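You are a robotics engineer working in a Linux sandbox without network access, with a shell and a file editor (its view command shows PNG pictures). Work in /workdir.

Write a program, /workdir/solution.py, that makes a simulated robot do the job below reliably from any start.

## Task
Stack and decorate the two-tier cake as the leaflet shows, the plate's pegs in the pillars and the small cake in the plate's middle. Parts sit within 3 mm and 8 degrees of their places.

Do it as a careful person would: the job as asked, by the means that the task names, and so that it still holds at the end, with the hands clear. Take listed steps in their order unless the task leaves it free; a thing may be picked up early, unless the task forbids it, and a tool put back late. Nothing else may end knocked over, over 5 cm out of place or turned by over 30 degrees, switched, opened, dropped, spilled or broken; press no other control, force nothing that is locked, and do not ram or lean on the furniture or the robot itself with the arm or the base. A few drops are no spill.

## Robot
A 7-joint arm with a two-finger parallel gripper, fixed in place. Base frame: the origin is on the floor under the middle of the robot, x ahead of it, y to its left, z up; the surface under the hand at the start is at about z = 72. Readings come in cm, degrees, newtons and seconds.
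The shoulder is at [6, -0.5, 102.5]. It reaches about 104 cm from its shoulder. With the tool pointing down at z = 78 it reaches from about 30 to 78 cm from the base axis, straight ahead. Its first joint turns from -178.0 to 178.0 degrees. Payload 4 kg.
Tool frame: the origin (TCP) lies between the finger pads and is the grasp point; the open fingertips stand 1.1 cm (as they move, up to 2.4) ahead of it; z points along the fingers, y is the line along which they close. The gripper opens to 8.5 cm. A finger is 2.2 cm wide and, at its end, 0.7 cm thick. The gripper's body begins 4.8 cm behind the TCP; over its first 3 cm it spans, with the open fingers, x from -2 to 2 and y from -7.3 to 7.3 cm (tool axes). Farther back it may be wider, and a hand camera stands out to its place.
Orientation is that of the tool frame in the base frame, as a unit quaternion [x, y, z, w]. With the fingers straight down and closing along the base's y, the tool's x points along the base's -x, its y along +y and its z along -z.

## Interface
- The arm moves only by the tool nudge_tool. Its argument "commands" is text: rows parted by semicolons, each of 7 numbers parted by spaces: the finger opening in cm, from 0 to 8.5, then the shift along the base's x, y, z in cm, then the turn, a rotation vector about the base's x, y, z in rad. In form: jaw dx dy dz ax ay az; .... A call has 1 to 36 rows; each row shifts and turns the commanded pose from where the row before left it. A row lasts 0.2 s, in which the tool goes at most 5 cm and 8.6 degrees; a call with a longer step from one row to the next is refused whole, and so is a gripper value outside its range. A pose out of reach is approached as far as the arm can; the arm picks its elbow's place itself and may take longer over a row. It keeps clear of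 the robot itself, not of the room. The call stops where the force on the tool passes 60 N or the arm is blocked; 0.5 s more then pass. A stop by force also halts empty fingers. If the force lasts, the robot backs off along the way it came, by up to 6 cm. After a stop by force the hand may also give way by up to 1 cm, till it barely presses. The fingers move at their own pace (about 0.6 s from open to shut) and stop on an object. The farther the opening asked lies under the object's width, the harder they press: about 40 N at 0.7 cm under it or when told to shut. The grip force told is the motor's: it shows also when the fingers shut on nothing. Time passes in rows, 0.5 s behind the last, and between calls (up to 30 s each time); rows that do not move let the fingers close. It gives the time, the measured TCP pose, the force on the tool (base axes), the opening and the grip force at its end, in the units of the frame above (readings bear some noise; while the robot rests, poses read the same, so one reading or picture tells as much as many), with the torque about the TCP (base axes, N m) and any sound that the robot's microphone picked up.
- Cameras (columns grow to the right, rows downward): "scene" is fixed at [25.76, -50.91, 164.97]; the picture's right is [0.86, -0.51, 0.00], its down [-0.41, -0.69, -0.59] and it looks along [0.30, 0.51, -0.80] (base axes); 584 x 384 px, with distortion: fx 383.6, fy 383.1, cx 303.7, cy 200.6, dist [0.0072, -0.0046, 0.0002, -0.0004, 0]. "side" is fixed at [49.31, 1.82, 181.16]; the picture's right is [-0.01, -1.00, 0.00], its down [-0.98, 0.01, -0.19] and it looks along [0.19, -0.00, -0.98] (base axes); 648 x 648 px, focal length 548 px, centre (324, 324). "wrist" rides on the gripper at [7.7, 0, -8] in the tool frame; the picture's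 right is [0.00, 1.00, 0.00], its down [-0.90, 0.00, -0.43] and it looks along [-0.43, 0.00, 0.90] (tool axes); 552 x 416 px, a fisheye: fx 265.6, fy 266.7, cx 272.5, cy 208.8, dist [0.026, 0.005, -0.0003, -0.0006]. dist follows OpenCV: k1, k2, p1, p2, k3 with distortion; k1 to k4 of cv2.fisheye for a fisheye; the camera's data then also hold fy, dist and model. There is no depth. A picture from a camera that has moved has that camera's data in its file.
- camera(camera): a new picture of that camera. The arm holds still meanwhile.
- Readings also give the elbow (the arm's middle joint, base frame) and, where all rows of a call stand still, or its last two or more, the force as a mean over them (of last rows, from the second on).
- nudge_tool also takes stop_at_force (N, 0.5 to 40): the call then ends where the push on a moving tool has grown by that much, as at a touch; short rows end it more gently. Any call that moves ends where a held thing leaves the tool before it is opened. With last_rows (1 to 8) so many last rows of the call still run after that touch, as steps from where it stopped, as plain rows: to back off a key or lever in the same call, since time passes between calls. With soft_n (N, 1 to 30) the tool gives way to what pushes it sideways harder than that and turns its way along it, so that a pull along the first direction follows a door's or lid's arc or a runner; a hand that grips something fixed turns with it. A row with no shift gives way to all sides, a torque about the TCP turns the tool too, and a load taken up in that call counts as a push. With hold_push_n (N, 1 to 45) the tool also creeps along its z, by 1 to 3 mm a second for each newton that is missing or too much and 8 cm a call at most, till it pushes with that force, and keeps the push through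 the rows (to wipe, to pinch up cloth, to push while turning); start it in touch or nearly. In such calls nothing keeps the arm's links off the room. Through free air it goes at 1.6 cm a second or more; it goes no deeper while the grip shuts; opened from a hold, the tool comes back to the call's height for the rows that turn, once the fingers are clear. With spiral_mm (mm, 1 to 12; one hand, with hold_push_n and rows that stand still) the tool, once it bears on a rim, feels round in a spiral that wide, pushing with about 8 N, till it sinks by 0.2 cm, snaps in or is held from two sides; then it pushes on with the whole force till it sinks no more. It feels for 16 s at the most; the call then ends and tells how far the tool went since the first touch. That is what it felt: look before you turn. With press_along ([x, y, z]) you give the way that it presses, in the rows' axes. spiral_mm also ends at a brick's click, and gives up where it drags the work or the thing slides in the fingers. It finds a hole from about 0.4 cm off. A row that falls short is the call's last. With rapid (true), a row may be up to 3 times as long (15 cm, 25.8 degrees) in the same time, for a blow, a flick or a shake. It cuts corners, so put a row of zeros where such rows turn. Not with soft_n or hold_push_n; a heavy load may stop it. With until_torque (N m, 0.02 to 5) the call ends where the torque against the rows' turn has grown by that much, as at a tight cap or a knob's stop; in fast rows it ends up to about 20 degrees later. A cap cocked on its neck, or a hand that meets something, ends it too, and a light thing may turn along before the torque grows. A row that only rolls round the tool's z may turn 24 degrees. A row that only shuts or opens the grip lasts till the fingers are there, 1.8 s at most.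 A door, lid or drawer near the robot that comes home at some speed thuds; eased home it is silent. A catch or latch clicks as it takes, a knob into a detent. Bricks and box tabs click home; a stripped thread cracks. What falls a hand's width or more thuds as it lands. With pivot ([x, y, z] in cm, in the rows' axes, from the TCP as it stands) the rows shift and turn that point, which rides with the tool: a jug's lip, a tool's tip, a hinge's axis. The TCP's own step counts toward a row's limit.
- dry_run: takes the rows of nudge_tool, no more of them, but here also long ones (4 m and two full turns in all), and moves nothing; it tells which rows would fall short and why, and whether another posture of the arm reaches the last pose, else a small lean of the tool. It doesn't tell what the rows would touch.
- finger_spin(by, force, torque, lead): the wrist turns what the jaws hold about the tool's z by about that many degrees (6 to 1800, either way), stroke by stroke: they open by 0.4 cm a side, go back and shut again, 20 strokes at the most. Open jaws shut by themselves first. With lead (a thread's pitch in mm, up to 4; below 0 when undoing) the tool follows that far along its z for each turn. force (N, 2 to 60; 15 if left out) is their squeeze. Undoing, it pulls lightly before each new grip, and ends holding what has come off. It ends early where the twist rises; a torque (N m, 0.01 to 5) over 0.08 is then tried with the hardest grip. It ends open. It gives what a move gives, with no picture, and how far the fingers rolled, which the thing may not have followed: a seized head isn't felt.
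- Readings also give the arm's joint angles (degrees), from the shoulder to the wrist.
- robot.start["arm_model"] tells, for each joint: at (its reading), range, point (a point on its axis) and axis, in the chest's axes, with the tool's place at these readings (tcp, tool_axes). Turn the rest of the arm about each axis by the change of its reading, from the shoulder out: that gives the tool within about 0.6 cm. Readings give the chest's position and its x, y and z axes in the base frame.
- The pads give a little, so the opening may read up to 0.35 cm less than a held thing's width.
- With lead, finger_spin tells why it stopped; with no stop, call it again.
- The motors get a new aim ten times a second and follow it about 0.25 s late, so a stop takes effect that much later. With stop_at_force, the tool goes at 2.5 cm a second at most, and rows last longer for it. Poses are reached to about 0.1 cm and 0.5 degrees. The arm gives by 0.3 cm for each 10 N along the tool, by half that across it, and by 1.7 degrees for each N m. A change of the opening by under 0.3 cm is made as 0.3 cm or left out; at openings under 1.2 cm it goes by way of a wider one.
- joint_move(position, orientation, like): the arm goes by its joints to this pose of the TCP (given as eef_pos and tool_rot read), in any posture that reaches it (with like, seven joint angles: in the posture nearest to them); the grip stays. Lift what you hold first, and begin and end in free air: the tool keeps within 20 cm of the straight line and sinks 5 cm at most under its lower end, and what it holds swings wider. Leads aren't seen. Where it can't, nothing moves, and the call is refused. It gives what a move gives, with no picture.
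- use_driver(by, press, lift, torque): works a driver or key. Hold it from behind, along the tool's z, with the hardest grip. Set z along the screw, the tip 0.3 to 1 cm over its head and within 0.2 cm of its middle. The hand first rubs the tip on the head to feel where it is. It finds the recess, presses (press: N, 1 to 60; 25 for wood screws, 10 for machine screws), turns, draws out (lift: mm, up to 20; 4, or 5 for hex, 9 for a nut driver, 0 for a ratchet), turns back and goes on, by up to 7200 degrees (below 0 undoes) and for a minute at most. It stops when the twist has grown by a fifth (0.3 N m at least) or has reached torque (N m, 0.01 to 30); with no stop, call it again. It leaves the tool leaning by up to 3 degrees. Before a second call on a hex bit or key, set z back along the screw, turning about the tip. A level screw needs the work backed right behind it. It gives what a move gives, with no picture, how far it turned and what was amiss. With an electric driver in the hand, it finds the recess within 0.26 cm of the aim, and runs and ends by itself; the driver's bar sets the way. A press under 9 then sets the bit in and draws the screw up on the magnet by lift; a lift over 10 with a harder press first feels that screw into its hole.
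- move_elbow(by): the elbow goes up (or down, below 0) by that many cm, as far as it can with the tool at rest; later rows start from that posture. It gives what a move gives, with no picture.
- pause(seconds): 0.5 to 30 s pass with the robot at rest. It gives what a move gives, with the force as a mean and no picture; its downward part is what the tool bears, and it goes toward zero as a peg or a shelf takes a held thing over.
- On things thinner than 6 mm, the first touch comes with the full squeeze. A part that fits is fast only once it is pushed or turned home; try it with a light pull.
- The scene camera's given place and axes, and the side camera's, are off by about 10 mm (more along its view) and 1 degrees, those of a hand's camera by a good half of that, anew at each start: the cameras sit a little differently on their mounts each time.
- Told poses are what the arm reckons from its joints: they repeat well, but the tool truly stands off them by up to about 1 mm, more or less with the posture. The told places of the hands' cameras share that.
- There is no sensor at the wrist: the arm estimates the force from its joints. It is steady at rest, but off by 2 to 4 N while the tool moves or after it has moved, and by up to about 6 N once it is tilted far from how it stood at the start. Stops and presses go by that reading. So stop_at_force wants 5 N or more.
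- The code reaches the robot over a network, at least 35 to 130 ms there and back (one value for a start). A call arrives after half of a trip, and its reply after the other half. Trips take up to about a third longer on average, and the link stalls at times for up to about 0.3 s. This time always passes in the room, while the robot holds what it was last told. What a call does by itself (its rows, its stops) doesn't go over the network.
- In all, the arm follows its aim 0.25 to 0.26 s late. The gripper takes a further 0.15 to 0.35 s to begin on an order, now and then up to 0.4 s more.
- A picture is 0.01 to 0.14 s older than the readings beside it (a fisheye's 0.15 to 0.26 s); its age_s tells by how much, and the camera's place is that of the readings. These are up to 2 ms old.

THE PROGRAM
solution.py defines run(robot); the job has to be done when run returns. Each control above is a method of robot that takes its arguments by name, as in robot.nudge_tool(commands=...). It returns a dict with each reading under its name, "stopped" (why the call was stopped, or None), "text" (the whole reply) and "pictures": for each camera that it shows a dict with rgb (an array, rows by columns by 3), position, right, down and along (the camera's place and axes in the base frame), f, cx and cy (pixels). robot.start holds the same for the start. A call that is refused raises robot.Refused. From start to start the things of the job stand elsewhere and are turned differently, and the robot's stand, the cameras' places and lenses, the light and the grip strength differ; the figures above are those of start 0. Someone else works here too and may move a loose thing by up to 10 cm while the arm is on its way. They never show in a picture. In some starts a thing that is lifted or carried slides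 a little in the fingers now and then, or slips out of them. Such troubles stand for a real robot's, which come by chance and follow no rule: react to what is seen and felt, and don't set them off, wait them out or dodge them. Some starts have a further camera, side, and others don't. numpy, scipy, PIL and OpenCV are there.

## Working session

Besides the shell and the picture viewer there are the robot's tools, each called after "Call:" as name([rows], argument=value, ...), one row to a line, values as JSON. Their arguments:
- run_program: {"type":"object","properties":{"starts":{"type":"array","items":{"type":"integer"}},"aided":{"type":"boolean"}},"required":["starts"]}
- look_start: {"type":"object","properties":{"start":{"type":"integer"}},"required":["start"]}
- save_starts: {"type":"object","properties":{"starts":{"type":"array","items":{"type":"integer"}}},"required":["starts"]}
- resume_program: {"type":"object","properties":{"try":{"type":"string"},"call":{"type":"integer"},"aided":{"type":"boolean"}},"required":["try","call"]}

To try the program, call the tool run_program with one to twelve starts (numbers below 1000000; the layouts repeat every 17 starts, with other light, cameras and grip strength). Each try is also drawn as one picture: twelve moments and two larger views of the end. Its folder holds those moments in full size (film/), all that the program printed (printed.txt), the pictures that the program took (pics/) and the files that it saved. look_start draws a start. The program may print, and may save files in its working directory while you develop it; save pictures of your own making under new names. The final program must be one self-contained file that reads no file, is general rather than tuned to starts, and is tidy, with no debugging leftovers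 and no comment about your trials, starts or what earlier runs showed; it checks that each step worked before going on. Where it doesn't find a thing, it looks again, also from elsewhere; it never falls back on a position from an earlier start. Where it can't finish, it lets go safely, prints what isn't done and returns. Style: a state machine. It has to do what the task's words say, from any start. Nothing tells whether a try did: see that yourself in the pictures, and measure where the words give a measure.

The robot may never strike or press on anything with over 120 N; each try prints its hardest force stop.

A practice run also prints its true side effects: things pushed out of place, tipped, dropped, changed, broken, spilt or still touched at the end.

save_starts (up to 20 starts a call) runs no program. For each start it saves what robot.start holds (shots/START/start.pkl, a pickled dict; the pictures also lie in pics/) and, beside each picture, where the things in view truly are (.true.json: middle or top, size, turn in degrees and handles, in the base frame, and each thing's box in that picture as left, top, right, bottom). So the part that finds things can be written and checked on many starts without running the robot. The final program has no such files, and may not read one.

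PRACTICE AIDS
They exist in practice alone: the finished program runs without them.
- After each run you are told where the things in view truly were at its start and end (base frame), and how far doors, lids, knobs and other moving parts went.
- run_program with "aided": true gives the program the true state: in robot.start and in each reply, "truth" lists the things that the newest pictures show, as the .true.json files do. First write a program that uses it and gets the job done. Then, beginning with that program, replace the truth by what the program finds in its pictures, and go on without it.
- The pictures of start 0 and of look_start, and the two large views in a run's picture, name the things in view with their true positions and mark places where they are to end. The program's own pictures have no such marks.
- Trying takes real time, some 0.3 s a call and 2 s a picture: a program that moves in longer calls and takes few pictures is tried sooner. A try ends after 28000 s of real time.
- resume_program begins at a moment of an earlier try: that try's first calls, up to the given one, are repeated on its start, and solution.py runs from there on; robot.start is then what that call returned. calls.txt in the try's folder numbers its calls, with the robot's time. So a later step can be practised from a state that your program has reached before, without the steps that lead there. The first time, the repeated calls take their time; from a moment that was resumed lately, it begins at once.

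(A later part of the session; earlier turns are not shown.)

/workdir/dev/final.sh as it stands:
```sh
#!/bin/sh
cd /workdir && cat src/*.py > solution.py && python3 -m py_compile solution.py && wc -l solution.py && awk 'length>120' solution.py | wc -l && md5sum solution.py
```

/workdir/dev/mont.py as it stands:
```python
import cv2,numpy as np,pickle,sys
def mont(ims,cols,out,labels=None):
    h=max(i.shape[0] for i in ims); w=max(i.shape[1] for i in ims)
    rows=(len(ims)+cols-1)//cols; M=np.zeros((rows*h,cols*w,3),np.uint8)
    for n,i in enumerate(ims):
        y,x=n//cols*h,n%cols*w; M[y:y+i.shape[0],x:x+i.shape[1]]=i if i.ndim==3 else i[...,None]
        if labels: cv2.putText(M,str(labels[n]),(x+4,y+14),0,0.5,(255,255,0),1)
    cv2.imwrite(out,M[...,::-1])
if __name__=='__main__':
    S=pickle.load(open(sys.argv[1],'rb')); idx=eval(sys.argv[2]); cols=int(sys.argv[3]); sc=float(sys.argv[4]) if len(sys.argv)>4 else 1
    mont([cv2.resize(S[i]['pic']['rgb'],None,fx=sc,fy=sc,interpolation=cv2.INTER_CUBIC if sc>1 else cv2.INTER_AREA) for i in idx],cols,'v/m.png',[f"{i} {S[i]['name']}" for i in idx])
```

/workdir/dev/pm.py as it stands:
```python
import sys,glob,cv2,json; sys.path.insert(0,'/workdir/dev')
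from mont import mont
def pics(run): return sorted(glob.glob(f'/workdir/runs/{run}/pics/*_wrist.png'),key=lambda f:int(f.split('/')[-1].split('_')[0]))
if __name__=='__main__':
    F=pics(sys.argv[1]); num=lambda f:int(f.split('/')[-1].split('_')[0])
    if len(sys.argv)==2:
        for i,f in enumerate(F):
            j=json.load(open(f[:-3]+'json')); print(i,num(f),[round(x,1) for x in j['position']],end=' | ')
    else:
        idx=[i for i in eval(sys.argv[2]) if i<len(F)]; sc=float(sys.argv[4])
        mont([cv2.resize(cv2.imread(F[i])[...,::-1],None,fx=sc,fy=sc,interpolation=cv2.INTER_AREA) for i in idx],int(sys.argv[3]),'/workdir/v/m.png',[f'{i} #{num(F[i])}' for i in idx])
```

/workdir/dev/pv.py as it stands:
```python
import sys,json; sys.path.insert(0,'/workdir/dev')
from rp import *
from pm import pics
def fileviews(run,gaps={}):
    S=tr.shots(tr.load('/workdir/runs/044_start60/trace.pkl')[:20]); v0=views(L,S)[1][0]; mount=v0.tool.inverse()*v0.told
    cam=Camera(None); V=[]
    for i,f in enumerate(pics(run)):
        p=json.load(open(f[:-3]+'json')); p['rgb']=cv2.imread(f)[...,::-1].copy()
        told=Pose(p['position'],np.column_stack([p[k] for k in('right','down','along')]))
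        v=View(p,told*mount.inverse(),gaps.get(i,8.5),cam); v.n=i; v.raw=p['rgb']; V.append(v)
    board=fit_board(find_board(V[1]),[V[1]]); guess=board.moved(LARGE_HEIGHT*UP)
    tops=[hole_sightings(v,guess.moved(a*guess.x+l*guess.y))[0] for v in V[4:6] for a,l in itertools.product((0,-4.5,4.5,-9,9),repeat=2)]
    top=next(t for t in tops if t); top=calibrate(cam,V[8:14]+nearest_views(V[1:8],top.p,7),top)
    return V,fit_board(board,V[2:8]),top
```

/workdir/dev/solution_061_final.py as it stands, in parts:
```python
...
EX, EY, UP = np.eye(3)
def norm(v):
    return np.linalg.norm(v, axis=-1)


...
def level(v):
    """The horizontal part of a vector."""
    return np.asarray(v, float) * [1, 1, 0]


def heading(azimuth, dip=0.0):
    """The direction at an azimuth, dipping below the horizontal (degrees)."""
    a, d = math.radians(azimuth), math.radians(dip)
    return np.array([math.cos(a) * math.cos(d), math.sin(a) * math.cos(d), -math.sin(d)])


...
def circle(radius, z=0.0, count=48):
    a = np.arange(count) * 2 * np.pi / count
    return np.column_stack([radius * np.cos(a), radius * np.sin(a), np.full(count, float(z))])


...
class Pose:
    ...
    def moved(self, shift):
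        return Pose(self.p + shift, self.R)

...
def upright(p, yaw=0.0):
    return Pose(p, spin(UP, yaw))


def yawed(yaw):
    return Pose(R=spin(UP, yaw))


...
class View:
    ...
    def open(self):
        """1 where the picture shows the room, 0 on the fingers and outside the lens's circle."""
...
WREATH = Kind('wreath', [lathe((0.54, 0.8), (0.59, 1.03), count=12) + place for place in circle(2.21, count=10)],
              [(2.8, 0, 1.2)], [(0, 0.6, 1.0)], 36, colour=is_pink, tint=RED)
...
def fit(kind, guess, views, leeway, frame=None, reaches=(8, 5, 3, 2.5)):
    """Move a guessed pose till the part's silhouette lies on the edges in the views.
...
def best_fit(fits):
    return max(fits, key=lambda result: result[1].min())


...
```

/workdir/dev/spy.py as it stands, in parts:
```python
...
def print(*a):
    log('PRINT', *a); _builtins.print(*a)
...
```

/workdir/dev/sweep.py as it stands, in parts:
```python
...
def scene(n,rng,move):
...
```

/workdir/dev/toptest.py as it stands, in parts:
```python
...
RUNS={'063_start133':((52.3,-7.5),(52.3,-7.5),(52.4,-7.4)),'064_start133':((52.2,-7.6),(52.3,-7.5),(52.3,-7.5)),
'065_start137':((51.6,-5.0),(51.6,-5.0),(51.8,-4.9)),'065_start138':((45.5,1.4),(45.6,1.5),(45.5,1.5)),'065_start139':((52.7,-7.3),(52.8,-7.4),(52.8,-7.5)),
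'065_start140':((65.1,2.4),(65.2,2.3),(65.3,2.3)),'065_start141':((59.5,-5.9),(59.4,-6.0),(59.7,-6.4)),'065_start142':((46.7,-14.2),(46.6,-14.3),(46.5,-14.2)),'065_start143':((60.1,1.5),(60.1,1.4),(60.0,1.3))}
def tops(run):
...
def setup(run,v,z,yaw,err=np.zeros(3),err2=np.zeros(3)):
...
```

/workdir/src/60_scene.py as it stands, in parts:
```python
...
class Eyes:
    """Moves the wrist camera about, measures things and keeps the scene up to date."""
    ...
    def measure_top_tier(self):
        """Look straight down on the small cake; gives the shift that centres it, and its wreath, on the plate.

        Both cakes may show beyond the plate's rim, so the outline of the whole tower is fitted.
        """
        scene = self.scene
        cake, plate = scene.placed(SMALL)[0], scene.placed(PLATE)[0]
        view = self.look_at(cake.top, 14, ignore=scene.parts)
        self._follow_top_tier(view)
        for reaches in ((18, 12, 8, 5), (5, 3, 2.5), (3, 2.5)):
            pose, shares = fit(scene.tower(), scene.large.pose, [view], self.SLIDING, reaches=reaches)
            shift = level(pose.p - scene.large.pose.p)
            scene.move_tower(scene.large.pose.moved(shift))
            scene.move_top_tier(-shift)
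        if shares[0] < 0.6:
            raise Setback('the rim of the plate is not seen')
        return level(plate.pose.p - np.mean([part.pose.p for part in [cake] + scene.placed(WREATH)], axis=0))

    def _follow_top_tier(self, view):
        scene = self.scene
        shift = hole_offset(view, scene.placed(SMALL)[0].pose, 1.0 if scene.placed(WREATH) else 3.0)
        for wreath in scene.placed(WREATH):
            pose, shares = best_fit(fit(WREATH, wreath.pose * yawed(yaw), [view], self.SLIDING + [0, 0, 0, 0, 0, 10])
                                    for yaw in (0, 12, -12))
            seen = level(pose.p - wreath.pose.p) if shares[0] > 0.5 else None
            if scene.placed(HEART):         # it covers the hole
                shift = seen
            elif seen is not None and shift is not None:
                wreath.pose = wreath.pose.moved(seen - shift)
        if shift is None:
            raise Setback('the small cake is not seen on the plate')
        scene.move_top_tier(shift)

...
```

```bash
cd /workdir && python3 - <<'E'
p='src/60_scene.py'; s=open(p).read()
old='''        self._follow_top_tier(view)
        for reaches'''
new='''        self._follow_top_tier(view)
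        scene.large.pose = scene.large.pose.moved(level(plate.pose.p - scene.large.pose.p))    # the pegs align them
        for reaches'''
assert old in s; s=s.replace(old,new)
old='''            pose, shares = best_fit(fit(WREATH, wreath.pose * yawed(yaw), [view], self.SLIDING + [0, 0, 0, 0, 0, 10])
                                    for yaw in (0, 12, -12))
'''
new='''            guesses = [wreath.pose * upright(spot, yaw) for spot in (0 * UP, *circle(0.6, 0, 6)) for yaw in (0, 12, -12)]
            pose, shares = best_fit(fit(WREATH, guess, [view], self.SLIDING + [0, 0, 0, 0, 0, 10]) for guess in guesses)
'''
assert old in s; s=s.replace(old,new)
open(p,'w').write(s)
E
awk 'length>120' src/*.py
cat > /tmp/top2.py <<'E'
import sys; sys.path.insert(0,'/workdir/dev')
from toptest import *
rng=np.random.default_rng(0); res={}
for run in RUNS:
    V,z,yaw=tops(run)
    for v in V:
        if '142' in run and v.n<100: continue
        sc,e=setup(run,v,z,yaw); ref=e.measure_top_tier()
        for a,b in ((0.3,0.2),(0.7,0),(0,0.7)):
            e1,e2=a*heading(rng.uniform(0,360)),b*heading(rng.uniform(0,360))
            for name,m in (('old',old),('new',Eyes.measure_top_tier)):
                sc,e=setup(run,v,z,yaw,e1,e2)
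                try: d=norm(m(e)-ref)
                except Setback: d=np.nan
                res.setdefault((a,b,name),[]).append(d)
for k,d in res.items(): d=np.array(d); print(k,len(d),'refused',np.isnan(d).sum(),'>0.1:',(d>0.1).sum(),'max %.2f'%np.nanmax(d))
E
timeout 570 python3 /tmp/top2.py
```

```text
            guesses = [wreath.pose * upright(spot, yaw) for spot in (0 * UP, *circle(0.6, 0, 6)) for yaw in (0, 12, -12)]
(0.3, 0.2, 'old') 69 refused 0 >0.1: 15 max 0.50
(0.3, 0.2, 'new') 69 refused 0 >0.1: 0 max 0.08
(0.7, 0, 'old') 69 refused 0 >0.1: 15 max 0.50
(0.7, 0, 'new') 69 refused 4 >0.1: 0 max 0.04
(0, 0.7, 'old') 69 refused 13 >0.1: 10 max 0.47
(0, 0.7, 'new') 69 refused 0 >0.1: 0 max 0.01
```

```bash
cd /workdir && cp solution.py dev/solution_065_final.py && python3 - <<'E'
p='src/60_scene.py'; s=open(p).read()
old='''            guesses = [wreath.pose * upright(spot, yaw) for spot in (0 * UP, *circle(0.6, 0, 6)) for yaw in (0, 12, -12)]
'''
new='''            spots = [np.zeros(3), *circle(0.6, count=6)]
            guesses = [wreath.pose * upright(spot, yaw) for spot in spots for yaw in (0, 12, -12)]
'''
assert old in s; s=s.replace(old,new)
old='''    def _follow_top_tier(self, view):
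'''
s=s.replace(old,old+'''        """Correct the small cake's place by the hole in its top and by its wreath."""
''')
open(p,'w').write(s)
E
sh dev/final.sh
```

```text
2531 solution.py
0
08b3f9582a4e26dfecc5e021ae1de4cf  solution.py
```

Call:
run_program(starts=[141])

```text
start 141: the program ran to its end; ended at 1189 s after 806 calls; force stops 0; side effects: none; picture: runs/066_start141/film.png
truly, at the start (base frame, cm): large iced cake middle [59.2, -6.0, 76.8], turned 175.0 degrees; cake pillar middle [76.7, -9.0, 74.1], turned -99.0 degrees; cake pillar middle [74.1, 25.0, 74.1], turned 15.0 degrees; cake pillar middle [78.1, -2.4, 74.1], turned -122.0 degrees; cake pillar middle [62.9, -17.4, 74.1], turned 128.0 degrees; sugar rose middle [68.9, -37.2, 75.3], turned 10.0 degrees; separator plate middle [57.4, 16.3, 73.7], turned -136.0 degrees; small iced cake middle [55.4, -32.7, 75.6], turned -154.0 degrees; sugar wreath middle [76.3, -36.3, 73.6], turned -56.0 degrees; heart topper middle [75.1, -23.0, 73.7], turned -115.0 degrees
truly, at the end (base frame, cm): large iced cake middle [59.5, -5.9, 76.8], turned 175.0 degrees; cake pillar middle [55.8, -9.0, 82.7], turned 18.0 degrees; cake pillar middle [63.2, -2.9, 82.7], turned 63.0 degrees; cake pillar middle [62.6, -9.6, 82.7], turned 106.0 degrees; cake pillar middle [56.4, -2.2, 82.7], turned -148.0 degrees; sugar rose middle [59.4, -5.9, 81.0], turned 120.0 degrees; separator plate middle [59.4, -5.9, 86.4], turned 174.0 degrees; small iced cake middle [59.4, -5.8, 89.8], turned -162.0 degrees; sugar wreath middle [59.3, -5.7, 93.1], turned -62.0 degrees; heart topper middle [59.4, -5.8, 94.2], turned 175.0 degrees
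truly, parts that move: pasta roller crank turns from 0 (shut) to 360 (open) degrees: -0 at the start, -0 to -0 on the way, -0 at the end; cooking apple basket slides from 0 (shut) to 250 (open) mm: 0 at the start, 0 to 0 on the way, 0 at the end; pasta roller front roll turns from 0 (shut) to 360 (open) degrees: 0 at the start, 0 to 0 on the way, 0 at the end; pasta roller back roll turns from 0 (shut) to 360 (open) degrees: -0 at the start, -0 to -0 on the way, -0 at the end
The cake is stacked and decorated.
```

Call:
run_program(starts=[144,145,146,147,148,149,150])

```text
start 144: the program ran to its end; ended at 1169 s after 766 calls; force stops 0; side effects: none; picture: runs/067_start144/film.png
truly, at the start (base frame, cm): large iced cake middle [51.8, -3.8, 76.8], turned 87.0 degrees; cake pillar middle [56.2, 29.0, 74.1], turned 142.0 degrees; cake pillar middle [57.9, 22.6, 74.1], turned -16.0 degrees; cake pillar middle [51.2, 15.8, 74.1], turned 122.0 degrees; cake pillar middle [56.4, 9.7, 74.1], turned -59.0 degrees; sugar rose middle [50.8, -35.0, 75.3], turned 97.0 degrees; separator plate middle [41.9, 21.7, 73.7], turned -55.0 degrees; small iced cake middle [56.3, -24.9, 75.6], turned 157.0 degrees; sugar wreath middle [58.2, -37.2, 73.6], turned -27.0 degrees; heart topper middle [41.7, -38.8, 73.3], turned 171.0 degrees; pasta roller crank middle [80.3, -29.5, 92.8], turned to -0.0 degrees (shut 0.0, open 360.0); green prep board middle [49.1, -3.5, 73.6], turned -92.0 degrees; sugared doughnut middle [47.8, -61.9, 88.8]; sugared doughnut middle [57.0, -62.1, 88.8]
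truly, at the end (base frame, cm): large iced cake middle [52.1, -3.4, 76.8], turned 87.0 degrees; cake pillar middle [48.9, 0.2, 82.7], turned 51.0 degrees; cake pillar middle [48.6, -6.6, 82.7], turned 51.0 degrees; cake pillar middle [55.4, -6.9, 82.7], turned -27.0 degrees; cake pillar middle [55.7, -0.1, 82.7], turned 158.0 degrees; sugar rose middle [52.1, -3.4, 81.0], turned 161.0 degrees; separator plate middle [52.2, -3.3, 86.4], turned -92.0 degrees; small iced cake middle [52.1, -3.3, 89.8], turned 175.0 degrees; sugar wreath middle [52.1, -3.4, 93.1], turned 36.0 degrees; heart topper middle [52.1, -3.3, 94.2], turned 176.0 degrees; two-tier cake leaflet middle [82.4, 10.2, 100.6], turned -85.0 degrees; pasta roller crank middle [80.3, -29.5, 92.8], turned to -0.0 degrees (shut 0.0, open 360.0); green prep board middle [49.3, -3.0, 73.6], turned -92.0 degrees
truly, parts that move: pasta roller crank turns from 0 (shut) to 360 (open) degrees: -0 at the start, -0 to -0 on the way, -0 at the end; cooking apple basket slides from 0 (shut) to 250 (open) mm: 0 at the start, 0 to 0 on the way, 0 at the end; pasta roller front roll turns from 0 (shut) to 360 (open) degrees: 0 at the start, 0 to 0 on the way, 0 at the end; pasta roller back roll turns from 0 (shut) to 360 (open) degrees: -0 at the start, -0 to -0 on the way, -0 at the end
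The cake is stacked and decorated.

start 145: the program ran to its end; ended at 1687 s after 1232 calls; force stops 0; side effects: none; picture: runs/067_start145/film.png
truly, at the start (base frame, cm): large iced cake middle [57.5, -2.5, 76.8], turned -90.0 degrees; cake pillar middle [68.5, 29.0, 77.2], turned -90.0 degrees; cake pillar middle [62.6, 31.7, 74.0], turned -156.0 degrees; cake pillar middle [64.3, 18.2, 74.1], turned 150.0 degrees; cake pillar middle [69.5, 15.4, 74.1], turned -59.0 degrees; sugar rose middle [69.0, -27.9, 75.3], turned -109.0 degrees; separator plate middle [50.7, 21.1, 73.7], turned 166.0 degrees; small iced cake middle [43.1, -29.1, 75.6], turned -174.0 degrees; sugar wreath middle [68.2, -35.6, 73.6], turned -180.0 degrees; heart topper middle [63.8, -22.7, 73.7], turned 171.0 degrees; green prep board middle [59.0, -2.5, 73.6], turned -90.0 degrees
truly, at the end (base frame, cm): large iced cake middle [57.5, -2.5, 76.8], turned -90.0 degrees; cake pillar middle [61.0, -5.9, 82.7], turned -59.0 degrees; cake pillar middle [49.9, 9.5, 75.3], turned 148.0 degrees; cake pillar middle [60.9, 0.9, 82.7], turned 24.0 degrees; cake pillar middle [54.2, -5.9, 82.7], turned 52.0 degrees; sugar rose middle [57.5, -2.5, 81.0], turned -45.0 degrees; separator plate middle [53.3, 15.5, 73.7], turned 166.0 degrees; small iced cake middle [43.1, -29.1, 75.6], turned -174.0 degrees; sugar wreath middle [68.2, -35.6, 73.6], turned -180.0 degrees; heart topper middle [63.8, -22.7, 73.7], turned 171.0 degrees; green prep board middle [59.0, -2.5, 73.6], turned -90.0 degrees; two-tier cake leaflet middle [93.3, 4.9, 100.6], turned -85.0 degrees
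truly, parts that move: pasta roller crank turns from 0 (shut) to 360 (open) degrees: -0 at the start, -0 to -0 on the way, -0 at the end; pasta roller front roll turns from 0 (shut) to 360 (open) degrees: 0 at the start, 0 to 0 on the way, 0 at the end; pasta roller back roll turns from 0 (shut) to 360 (open) degrees: -0 at the start, -0 to -0 on the way, -0 at the end
Setback: the pillar has slid in the fingers.
Setback: the pillar has slid in the fingers.
Setback: no pillar is seen.
Setback: no pillar is seen.
Setback: no pillar is seen.
Setback: no pillar is seen.
Setback: no pillar is seen.
Setback: no pillar is seen.
Setback: no pillar is seen.
Setback: no pillar is seen.
Setback: no pillar is seen.
Setback: no pillar is seen.
Setback: no pillar is seen.
Setback: no pillar is seen.
Setback: no pillar is seen.
Setback: the pillar is not where it was.
Setback: no pillar is seen.
Not done: pillar, separator plate, small cake, wreath, heart.

start 146: the program ran to its end; ended at 1362 s after 941 calls; force stops 0; side effects: none; picture: runs/067_start146/film.png
truly, at the start (base frame, cm): large iced cake middle [61.5, -0.2, 76.8], turned 172.0 degrees; cake pillar middle [62.2, 31.4, 77.2], turned -89.0 degrees; cake pillar middle [54.9, 18.7, 74.1], turned 32.0 degrees; cake pillar middle [66.5, 19.1, 74.1], turned -22.0 degrees; cake pillar middle [58.8, 26.2, 74.1], turned -111.0 degrees; sugar rose middle [48.1, -16.5, 75.3], turned -34.0 degrees; separator plate middle [42.8, 24.5, 73.7], turned -48.0 degrees; small iced cake middle [45.6, -30.3, 75.6], turned -98.0 degrees; sugar wreath middle [40.1, -18.9, 73.6], turned 88.0 degrees; heart topper middle [61.9, -24.9, 73.7], turned -23.0 degrees; sugared doughnut middle [52.8, -56.9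, 88.8]; sugared doughnut middle [62.0, -57.1, 88.8]; pasta roller crank middle [85.3, -24.5, 92.8], turned to -0.0 degrees (shut 0.0, open 360.0); doughnut tray middle [57.5, -63.0, 87.8], turned -90.0 degrees; green prep board middle [53.5, -0.4, 73.6], turned -89.0 degrees; sugared doughnut middle [53.0, -68.8, 88.8]
truly, at the end (base frame, cm): large iced cake middle [61.7, 0.0, 76.8], turned 172.0 degrees; cake pillar middle [57.8, -2.9, 82.7], turned -99.0 degrees; cake pillar middle [65.5, 2.9, 82.7], turned 61.0 degrees; cake pillar middle [58.8, 3.9, 82.7], turned -105.0 degrees; cake pillar middle [64.6, -3.8, 82.7], turned 103.0 degrees; sugar rose middle [61.7, 0.1, 81.0], turned -44.0 degrees; separator plate middle [61.7, 0.1, 86.4], turned -98.0 degrees; small iced cake middle [61.8, 0.1, 89.8], turned -113.0 degrees; sugar wreath middle [61.7, 0.1, 93.1], turned 124.0 degrees; heart topper middle [61.8, 0.1, 94.2], turned 171.0 degrees; two-tier cake leaflet middle [88.6, 8.2, 100.7], turned -80.0 degrees; pasta roller crank middle [85.3, -24.5, 92.8], turned to -0.0 degrees (shut 0.0, open 360.0); green prep board middle [53.5, -0.2, 73.6], turned -89.0 degrees
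truly, parts that move: pasta roller crank turns from 0 (shut) to 360 (open) degrees: -0 at the start, -0 to -0 on the way, -0 at the end; pasta roller front roll turns from 0 (shut) to 360 (open) degrees: 0 at the start, 0 to 0 on the way, 0 at the end; pasta roller back roll turns from 0 (shut) to 360 (open) degrees: -0 at the start, -0 to -0 on the way, -0 at the end; cooking apple basket slides from 0 (shut) to 250 (open) mm: 0 at the start, 0 to 0 on the way, 0 at the end
Setback: the rose does not go in.
Setback: the rose does not go in.
The cake is stacked and decorated.

start 147: the program ran to its end; ended at 2338 s after 1655 calls; force stops 0; side effects: none; picture: runs/067_start147/film.png
truly, at the start (base frame, cm): large iced cake middle [58.5, -8.5, 76.8], turned 87.0 degrees; cake pillar middle [72.1, -8.6, 74.1], turned 8.0 degrees; cake pillar middle [75.0, 17.7, 74.1], turned 1.0 degrees; cake pillar middle [74.3, 7.8, 74.1], turned -66.0 degrees; cake pillar middle [71.9, 12.7, 74.1], turned 28.0 degrees; sugar rose middle [75.0, -1.3, 75.3], turned 144.0 degrees; separator plate middle [54.0, 16.0, 73.7], turned -101.0 degrees; small iced cake middle [53.7, -29.5, 75.6], turned -125.0 degrees; sugar wreath middle [73.6, -42.6, 73.6], turned 6.0 degrees; heart topper middle [73.9, -22.5, 73.7], turned 41.0 degrees; green prep board middle [67.6, -8.3, 73.6], turned -88.0 degrees
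truly, at the end (base frame, cm): large iced cake middle [58.9, -8.5, 76.8], turned 87.0 degrees; cake pillar middle [55.7, -5.0, 82.7], turned 73.0 degrees; cake pillar middle [55.4, -11.7, 82.7], turned 141.0 degrees; cake pillar middle [62.5, -5.3, 82.7], turned 65.0 degrees; cake pillar middle [62.2, -12.1, 82.7], turned 153.0 degrees; sugar rose middle [58.9, -8.6, 81.0], turned 177.0 degrees; separator plate middle [59.0, -8.5, 86.4], turned -93.0 degrees; small iced cake middle [59.0, -8.5, 89.8], turned -121.0 degrees; sugar wreath middle [58.9, -8.6, 93.1], turned -3.0 degrees; heart topper middle [66.3, -35.3, 73.7], turned 90.0 degrees; green prep board middle [67.8, -8.2, 73.6], turned -87.0 degrees; two-tier cake leaflet middle [100.7, 0.2, 100.5], turned -88.0 degrees
truly, parts that move: pasta roller crank turns from 0 (shut) to 360 (open) degrees: -0 at the start, -0 to -0 on the way, -0 at the end; pasta roller back roll turns from 0 (shut) to 360 (open) degrees: -0 at the start, -0 to -0 on the way, -0 at the end; cooking apple basket slides from 0 (shut) to 250 (open) mm: 0 at the start, 0 to 0 on the way, 0 at the end
Setback: the pillar has slid in the fingers.
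Setback: the arm stopped on its way (the held thing left the tool; the commanded pose is now the measured one).
Setback: the wreath has slid in the fingers.
Setback: the rim of the plate is not seen.
Setback: no heart is seen.
Setback: no heart is seen.
Setback: no heart is seen.
Setback: no heart is seen.
Setback: no heart is seen.
Setback: no heart is seen.
Setback: no heart is seen.
Setback: no heart is seen.
Setback: no heart is seen.
Setback: no heart is seen.
Setback: no heart is seen.
Setback: no heart is seen.
Setback: no heart is seen.
Not done: heart, centring the small cake.

start 148: the program ran to its end; ended at 1239 s after 851 calls; force stops 0; side effects: none; picture: runs/067_start148/film.png
truly, at the start (base frame, cm): large iced cake middle [61.5, -6.4, 76.8], turned -93.0 degrees; cake pillar middle [66.9, 9.5, 74.1], turned 156.0 degrees; cake pillar middle [71.5, 17.5, 74.1], turned -37.0 degrees; cake pillar middle [73.7, 12.4, 77.2], turned -93.0 degrees; cake pillar middle [71.0, 7.4, 74.1], turned 8.0 degrees; sugar rose middle [49.0, -28.6, 75.3], turned -24.0 degrees; separator plate middle [53.1, 15.0, 73.7], turned -117.0 degrees; small iced cake middle [59.9, -38.1, 75.6], turned -99.0 degrees; sugar wreath middle [70.5, -32.0, 73.6], turned -93.0 degrees; heart topper middle [65.0, -23.3, 73.7], turned 121.0 degrees; green prep board middle [63.0, -6.5, 73.6], turned -93.0 degrees
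truly, at the end (base frame, cm): large iced cake middle [61.5, -6.4, 76.8], turned -93.0 degrees; cake pillar middle [57.9, -9.5, 82.7], turned 19.0 degrees; cake pillar middle [65.1, -3.2, 82.7], turned 64.0 degrees; cake pillar middle [64.7, -9.9, 82.7], turned -49.0 degrees; cake pillar middle [58.3, -2.7, 82.7], turned 62.0 degrees; sugar rose middle [61.5, -6.4, 81.0], turned -10.0 degrees; separator plate middle [61.5, -6.4, 86.4], turned -93.0 degrees; small iced cake middle [61.6, -6.4, 89.8], turned -95.0 degrees; sugar wreath middle [61.5, -6.4, 93.1], turned -66.0 degrees; heart topper middle [61.5, -6.4, 94.2], turned -4.0 degrees; green prep board middle [63.0, -6.4, 73.6], turned -93.0 degrees
truly, parts that move: pasta roller crank turns from 0 (shut) to 360 (open) degrees: -0 at the start, -0 to -0 on the way, -0 at the end; cooking apple basket slides from 0 (shut) to 250 (open) mm: 0 at the start, 0 to 0 on the way, 0 at the end
Setback: the fingers met something beside the pillar.
Setback: the fingers missed the wreath.
The cake is stacked and decorated.

start 149: the program ran to its end; ended at 1224 s after 853 calls; force stops 0; side effects: none; picture: runs/067_start149/film.png
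truly, at the start (base frame, cm): large iced cake middle [54.2, -9.8, 76.8], turned 150.0 degrees; cake pillar middle [36.7, 6.7, 74.1], turned 92.0 degrees; cake pillar middle [59.4, 15.4, 77.2], turned -89.0 degrees; cake pillar middle [54.7, 15.8, 74.1], turned 3.0 degrees; cake pillar middle [36.3, 2.5, 74.1], turned -72.0 degrees; sugar rose middle [43.4, -29.2, 75.3], turned -36.0 degrees; separator plate middle [39.0, 19.9, 73.7], turned -20.0 degrees; small iced cake middle [35.0, -42.1, 75.6], turned -135.0 degrees; sugar wreath middle [59.8, -34.3, 73.6], turned -173.0 degrees; heart topper middle [52.9, -39.1, 73.7], turned -18.0 degrees; pasta roller crank middle [80.3, -34.5, 92.8], turned to -0.0 degrees (shut 0.0, open 360.0); green prep board middle [48.7, -10.3, 73.6], turned -89.0 degrees; sugared doughnut middle [47.8, -66.9, 88.8]; sugared doughnut middle [57.0, -67.1, 88.8]
truly, at the end (base frame, cm): large iced cake middle [54.4, -9.6, 76.8], turned 150.0 degrees; cake pillar middle [53.2, -4.9, 82.7], turned 45.0 degrees; cake pillar middle [59.0, -8.3, 82.7], turned -150.0 degrees; cake pillar middle [55.7, -14.2, 82.7], turned 97.0 degrees; cake pillar middle [49.8, -10.8, 82.7], turned 97.0 degrees; sugar rose middle [54.4, -9.6, 81.0], turned -12.0 degrees; separator plate middle [54.5, -9.5, 86.4], turned -30.0 degrees; small iced cake middle [54.4, -9.5, 89.8], turned -129.0 degrees; sugar wreath middle [54.5, -9.5, 93.1], turned -104.0 degrees; heart topper middle [54.4, -9.5, 94.2], turned 151.0 degrees; two-tier cake leaflet middle [82.5, -1.7, 100.6], turned -89.0 degrees; green prep board middle [48.9, -10.0, 73.6], turned -89.0 degrees
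truly, parts that move: pasta roller crank turns from 0 (shut) to 360 (open) degrees: -0 at the start, -0 to -0 on the way, -0 at the end; pasta roller back roll turns from 0 (shut) to 360 (open) degrees: -0 at the start, -0 to -0 on the way, -0 at the end; cooking apple basket slides from 0 (shut) to 250 (open) mm: 0 at the start, 0 to 0 on the way, 0 at the end
Setback: the small cake has moved.
Setback: the small cake has slipped out.
Setback: the wreath has slid in the fingers.
Setback: the wreath has slid in the fingers.
The cake is stacked and decorated.

start 150: the program ran to its end; ended at 1757 s after 1132 calls; force stops 0; side effects: none; picture: runs/067_start150/film.png
truly, at the start (base frame, cm): large iced cake middle [51.9, -7.7, 76.8], turned -90.0 degrees; cake pillar middle [62.5, 7.8, 74.1], turned 138.0 degrees; cake pillar middle [64.3, 17.9, 77.2], turned -90.0 degrees; cake pillar middle [59.3, 26.7, 74.0], turned -177.0 degrees; cake pillar middle [59.8, 19.0, 74.1], turned -28.0 degrees; sugar rose middle [52.0, -33.4, 75.3], turned 98.0 degrees; separator plate middle [42.9, 18.3, 73.7], turned 124.0 degrees; small iced cake middle [40.4, -37.2, 75.6], turned -153.0 degrees; sugar wreath middle [59.2, -31.4, 73.6], turned -45.0 degrees; heart topper middle [64.0, -22.1, 76.9], turned -90.0 degrees
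truly, at the end (base frame, cm): large iced cake middle [52.1, -7.5, 76.8], turned -90.0 degrees; cake pillar middle [48.7, -4.2, 82.7], turned 7.0 degrees; cake pillar middle [55.5, -4.1, 82.7], turned -128.0 degrees; cake pillar middle [55.5, -10.9, 82.7], turned 124.0 degrees; cake pillar middle [48.7, -11.0, 82.7], turned 154.0 degrees; sugar rose middle [52.1, -7.5, 81.0], turned 153.0 degrees; separator plate middle [52.1, -7.6, 86.4], turned 90.0 degrees; small iced cake middle [52.1, -7.6, 89.8], turned -160.0 degrees; sugar wreath middle [52.1, -7.5, 93.1], turned -41.0 degrees; heart topper middle [52.0, -7.5, 94.2], turned 180.0 degrees; green prep board middle [53.6, -7.5, 73.6], turned -89.0 degrees; two-tier cake leaflet middle [88.6, -1.9, 100.6], turned -90.0 degrees
truly, parts that move: pasta roller crank turns from 0 (shut) to 360 (open) degrees: -0 at the start, -0 to -0 on the way, -0 at the end; pasta roller back roll turns from 0 (shut) to 360 (open) degrees: -0 at the start, -0 to -0 on the way, -0 at the end; pasta roller front roll turns from 0 (shut) to 360 (open) degrees: 0 at the start, 0 to 0 on the way, 0 at the end; cooking apple basket slides from 0 (shut) to 250 (open) mm: 0 at the start, 0 to 0 on the way, 0 at the end
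Setback: the pillar has slid in the fingers.
Setback: the pillar has slid in the fingers.
Setback: the pillar does not go in.
Setback: the pillar has slid in the fingers.
Setback: the pillar has slid in the fingers.
Setback: the arm stopped on its way (the held thing left the tool; the commanded pose is now the measured one).
Setback: the arm stopped on its way (the held thing left the tool; the commanded pose is now the measured one).
Setback: the rim of the plate is not seen.
Setback: the small cake is not seen on the plate.
Setback: the small cake is not seen on the plate.
Setback: the small cake is not seen on the plate.
Not done: centring the small cake.
```

```bash
cd /workdir && md5sum solution.py && for r in 150 147; do echo; echo == $r; python3 dev/pm.py 067_start$r | tr '|' '\n' | awk -v r=$r '(r==150 && $1>=135) || (r==147 && $1>=75 && $1<150)' | tr '\n' '|' | sed 's/, /,/g'; done
```

```text
08b3f9582a4e26dfecc5e021ae1de4cf  solution.py

== 150
 135 910 [54.5,-45.4,90.6] | 136 916 [46.7,-36.5,89.5] | 137 928 [49.5,-21.3,89.6] | 138 935 [61.8,22.5,103.1] | 139 939 [46.9,22.5,103.0] | 140 943 [47.0,-2.4,103.1] | 141 949 [67.0,-1.0,102.6] | 142 955 [62.2,-27.5,103.0] | 143 959 [47.3,-27.6,103.0] | 144 963 [51.9,-7.5,110.5] | 145 970 [64.2,-27.2,90.7] | 146 974 [73.5,-27.2,94.7] | 147 981 [61.7,-13.6,86.9] | 148 993 [65.9,-24.4,93.4] | 149 1002 [52.0,2.5,110.2] | 150 1009 [52.0,-7.5,110.8] | 151 1017 [51.9,2.4,110.3] | 152 1023 [52.7,0.6,108.4] | 153 1028 [52.7,0.5,107.6] | 154 1032 [52.8,0.6,106.3] | 155 1040 [52.0,-3.3,110.9] | 156 1044 [61.7,-7.5,108.6] | 157 1050 [51.9,-7.6,106.5] | 158 1057 [56.8,12.6,103.1] | 159 1061 [41.9,12.5,103.0] | 160 1065 [42.0,-12.4,103.0] | 161 1072 [65.9,-17.5,101.2] | 162 1076 [57.4,-37.3,103.0] | 163 1080 [42.3,-37.5,103.0] |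 164 1086 [51.3,-6.9,106.8] | 165 1093 [59.4,17.5,103.1] | 166 1097 [44.4,17.4,103.1] | 167 1101 [44.5,-7.5,103.0] | 168 1107 [69.7,-7.5,101.3] | 169 1113 [59.7,-32.5,103.0] | 170 1117 [44.7,-32.6,102.9] | 171 1123 [51.4,-6.9,106.7] | 172 1130 [61.8,22.6,103.1] | 173 1134 [46.8,22.5,103.0] | 174 1141 [47.1,-2.6,103.0] | 175 1147 [67.0,-1.1,102.7] | 176 1153 [62.2,-27.4,103.0] | 177 1157 [47.2,-27.5,103.0] | 178 1163 [51.3,-6.8,106.6] | 179 1170 [56.7,12.7,103.0] | 180 1174 [41.9,12.5,103.1] | 181 1178 [42.0,-12.5,103.1] | 182 1184 [68.0,-15.2,104.1] | 183 1188 [57.3,-37.3,103.0] | 184 1192 [42.3,-37.5,103.1] | 185 1197 [54.7,-12.1,112.6] |
== 147
 75 570 [64.5,-29.6,91.9] | 76 575 [56.2,-28.5,91.6] | 77 580 [65.9,-24.0,84.5] | 78 583 [66.5,-23.8,84.5] | 79 586 [67.1,-23.6,84.5] | 80 589 [67.7,-23.4,84.5] | 81 593 [68.5,-22.9,84.5] | 82 598 [68.9,-22.9,84.5] | 83 601 [68.5,-23.1,84.5] | 84 608 [68.6,-23.1,90.5] | 85 624 [65.2,-4.9,101.7] | 86 627 [65.2,-4.9,101.7] | 87 631 [65.2,-4.9,98.8] | 88 636 [64.1,-5.6,98.5] | 89 640 [63.7,-6.0,98.5] | 90 644 [63.7,-5.9,98.5] | 91 648 [63.7,-5.9,98.5] | 92 652 [63.4,-6.3,98.6] | 93 657 [63.1,-6.2,98.8] | 94 661 [62.3,-6.5,98.8] | 95 669 [59.3,-8.3,106.6] | 96 675 [70.3,11.9,103.0] | 97 679 [55.4,11.2,103.0] | 98 683 [51.4,-12.4,102.5] | 99 690 [76.3,-14.4,102.6] | 100 694 [72.5,-38.1,103.0] | 101 698 [57.5,-38.8,103.0] | 102 704 [59.1,-8.2,106.6] | 103 720 [59.1,-8.8,110.7] | 104 733 [59.0,-8.7,110.6] | 105 745 [58.9,-8.6,110.5] | 106 751 [70.4,-40.5,89.7] | 107 755 [73.9,-42.6,90.0] | 108 760 [75.2,-44.1,92.3] | 109 773 [77.9,-41.5,92.1] | 110 779 [72.8,17.0,103.1] | 111 783 [57.8,16.4,103.0] | 112 789 [53.7,-8.6,102.7] | 113 795 [73.9,-8.0,103.0] | 114 799 [75.0,-33.0,103.1] | 115 803 [60.1,-33.7,103.0] | 116 809 [58.8,-8.6,106.6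] | 117 824 [58.9,-8.6,110.6] | 118 830 [71.7,-38.6,89.5] | 119 836 [71.0,-30.7,87.2] | 120 841 [77.6,-39.0,92.3] | 121 853 [80.0,-37.6,92.2] | 122 859 [62.5,-8.8,109.4] | 123 868 [67.6,10.7,97.3] | 124 874 [63.2,-10.0,109.7] | 125 880 [63.7,-10.2,105.7] | 126 888 [62.5,-10.5,109.0] | 127 892 [63.6,-0.6,106.8] | 128 898 [59.0,-8.7,106.7] | 129 904 [76.3,-18.7,90.7] | 130 911 [70.0,-29.5,89.2] | 131 918 [78.2,-27.2,90.6] | 132 930 [72.0,-36.6,89.9] | 133 944 [75.0,22.2,103.0] | 134 948 [60.1,21.5,103.0] | 135 952 [61.2,-3.5,109.1] | 136 958 [76.2,-2.8,103.0] | 137 963 [77.4,-27.8,103.1] | 138 967 [62.5,-28.5,102.9] | 139 971 [59.1,-9.0,110.5] | 140 976 [70.4,11.9,109.1] | 141 980 [55.5,11.1,109.0] | 142 984 [56.7,-13.7,109.0] | 143 988 [71.6,-13.1,109.1] | 144 992 [72.9,-38.0,109.1] | 145 996 [57.9,-38.7,108.9] | 146 1000 [78.6,17.0,105.5] | 147 1004 [57.8,16.4,109.0] | 148 1008 [59.1,-8.6,109.0] | 149 1012 [73.9,-8.0,109.1] |
```

```bash
cd /workdir && python3 dev/pm.py 067_start150 "[150,157,160,161,164,171]" 3 0.8 && cp v/m.png v/a.png && python3 dev/pm.py 067_start147 "[128,131,132,135,136,137,138,139,144,145,146,148]" 4 0.7 && cp v/m.png v/b.png
```

```text
(no output)
```

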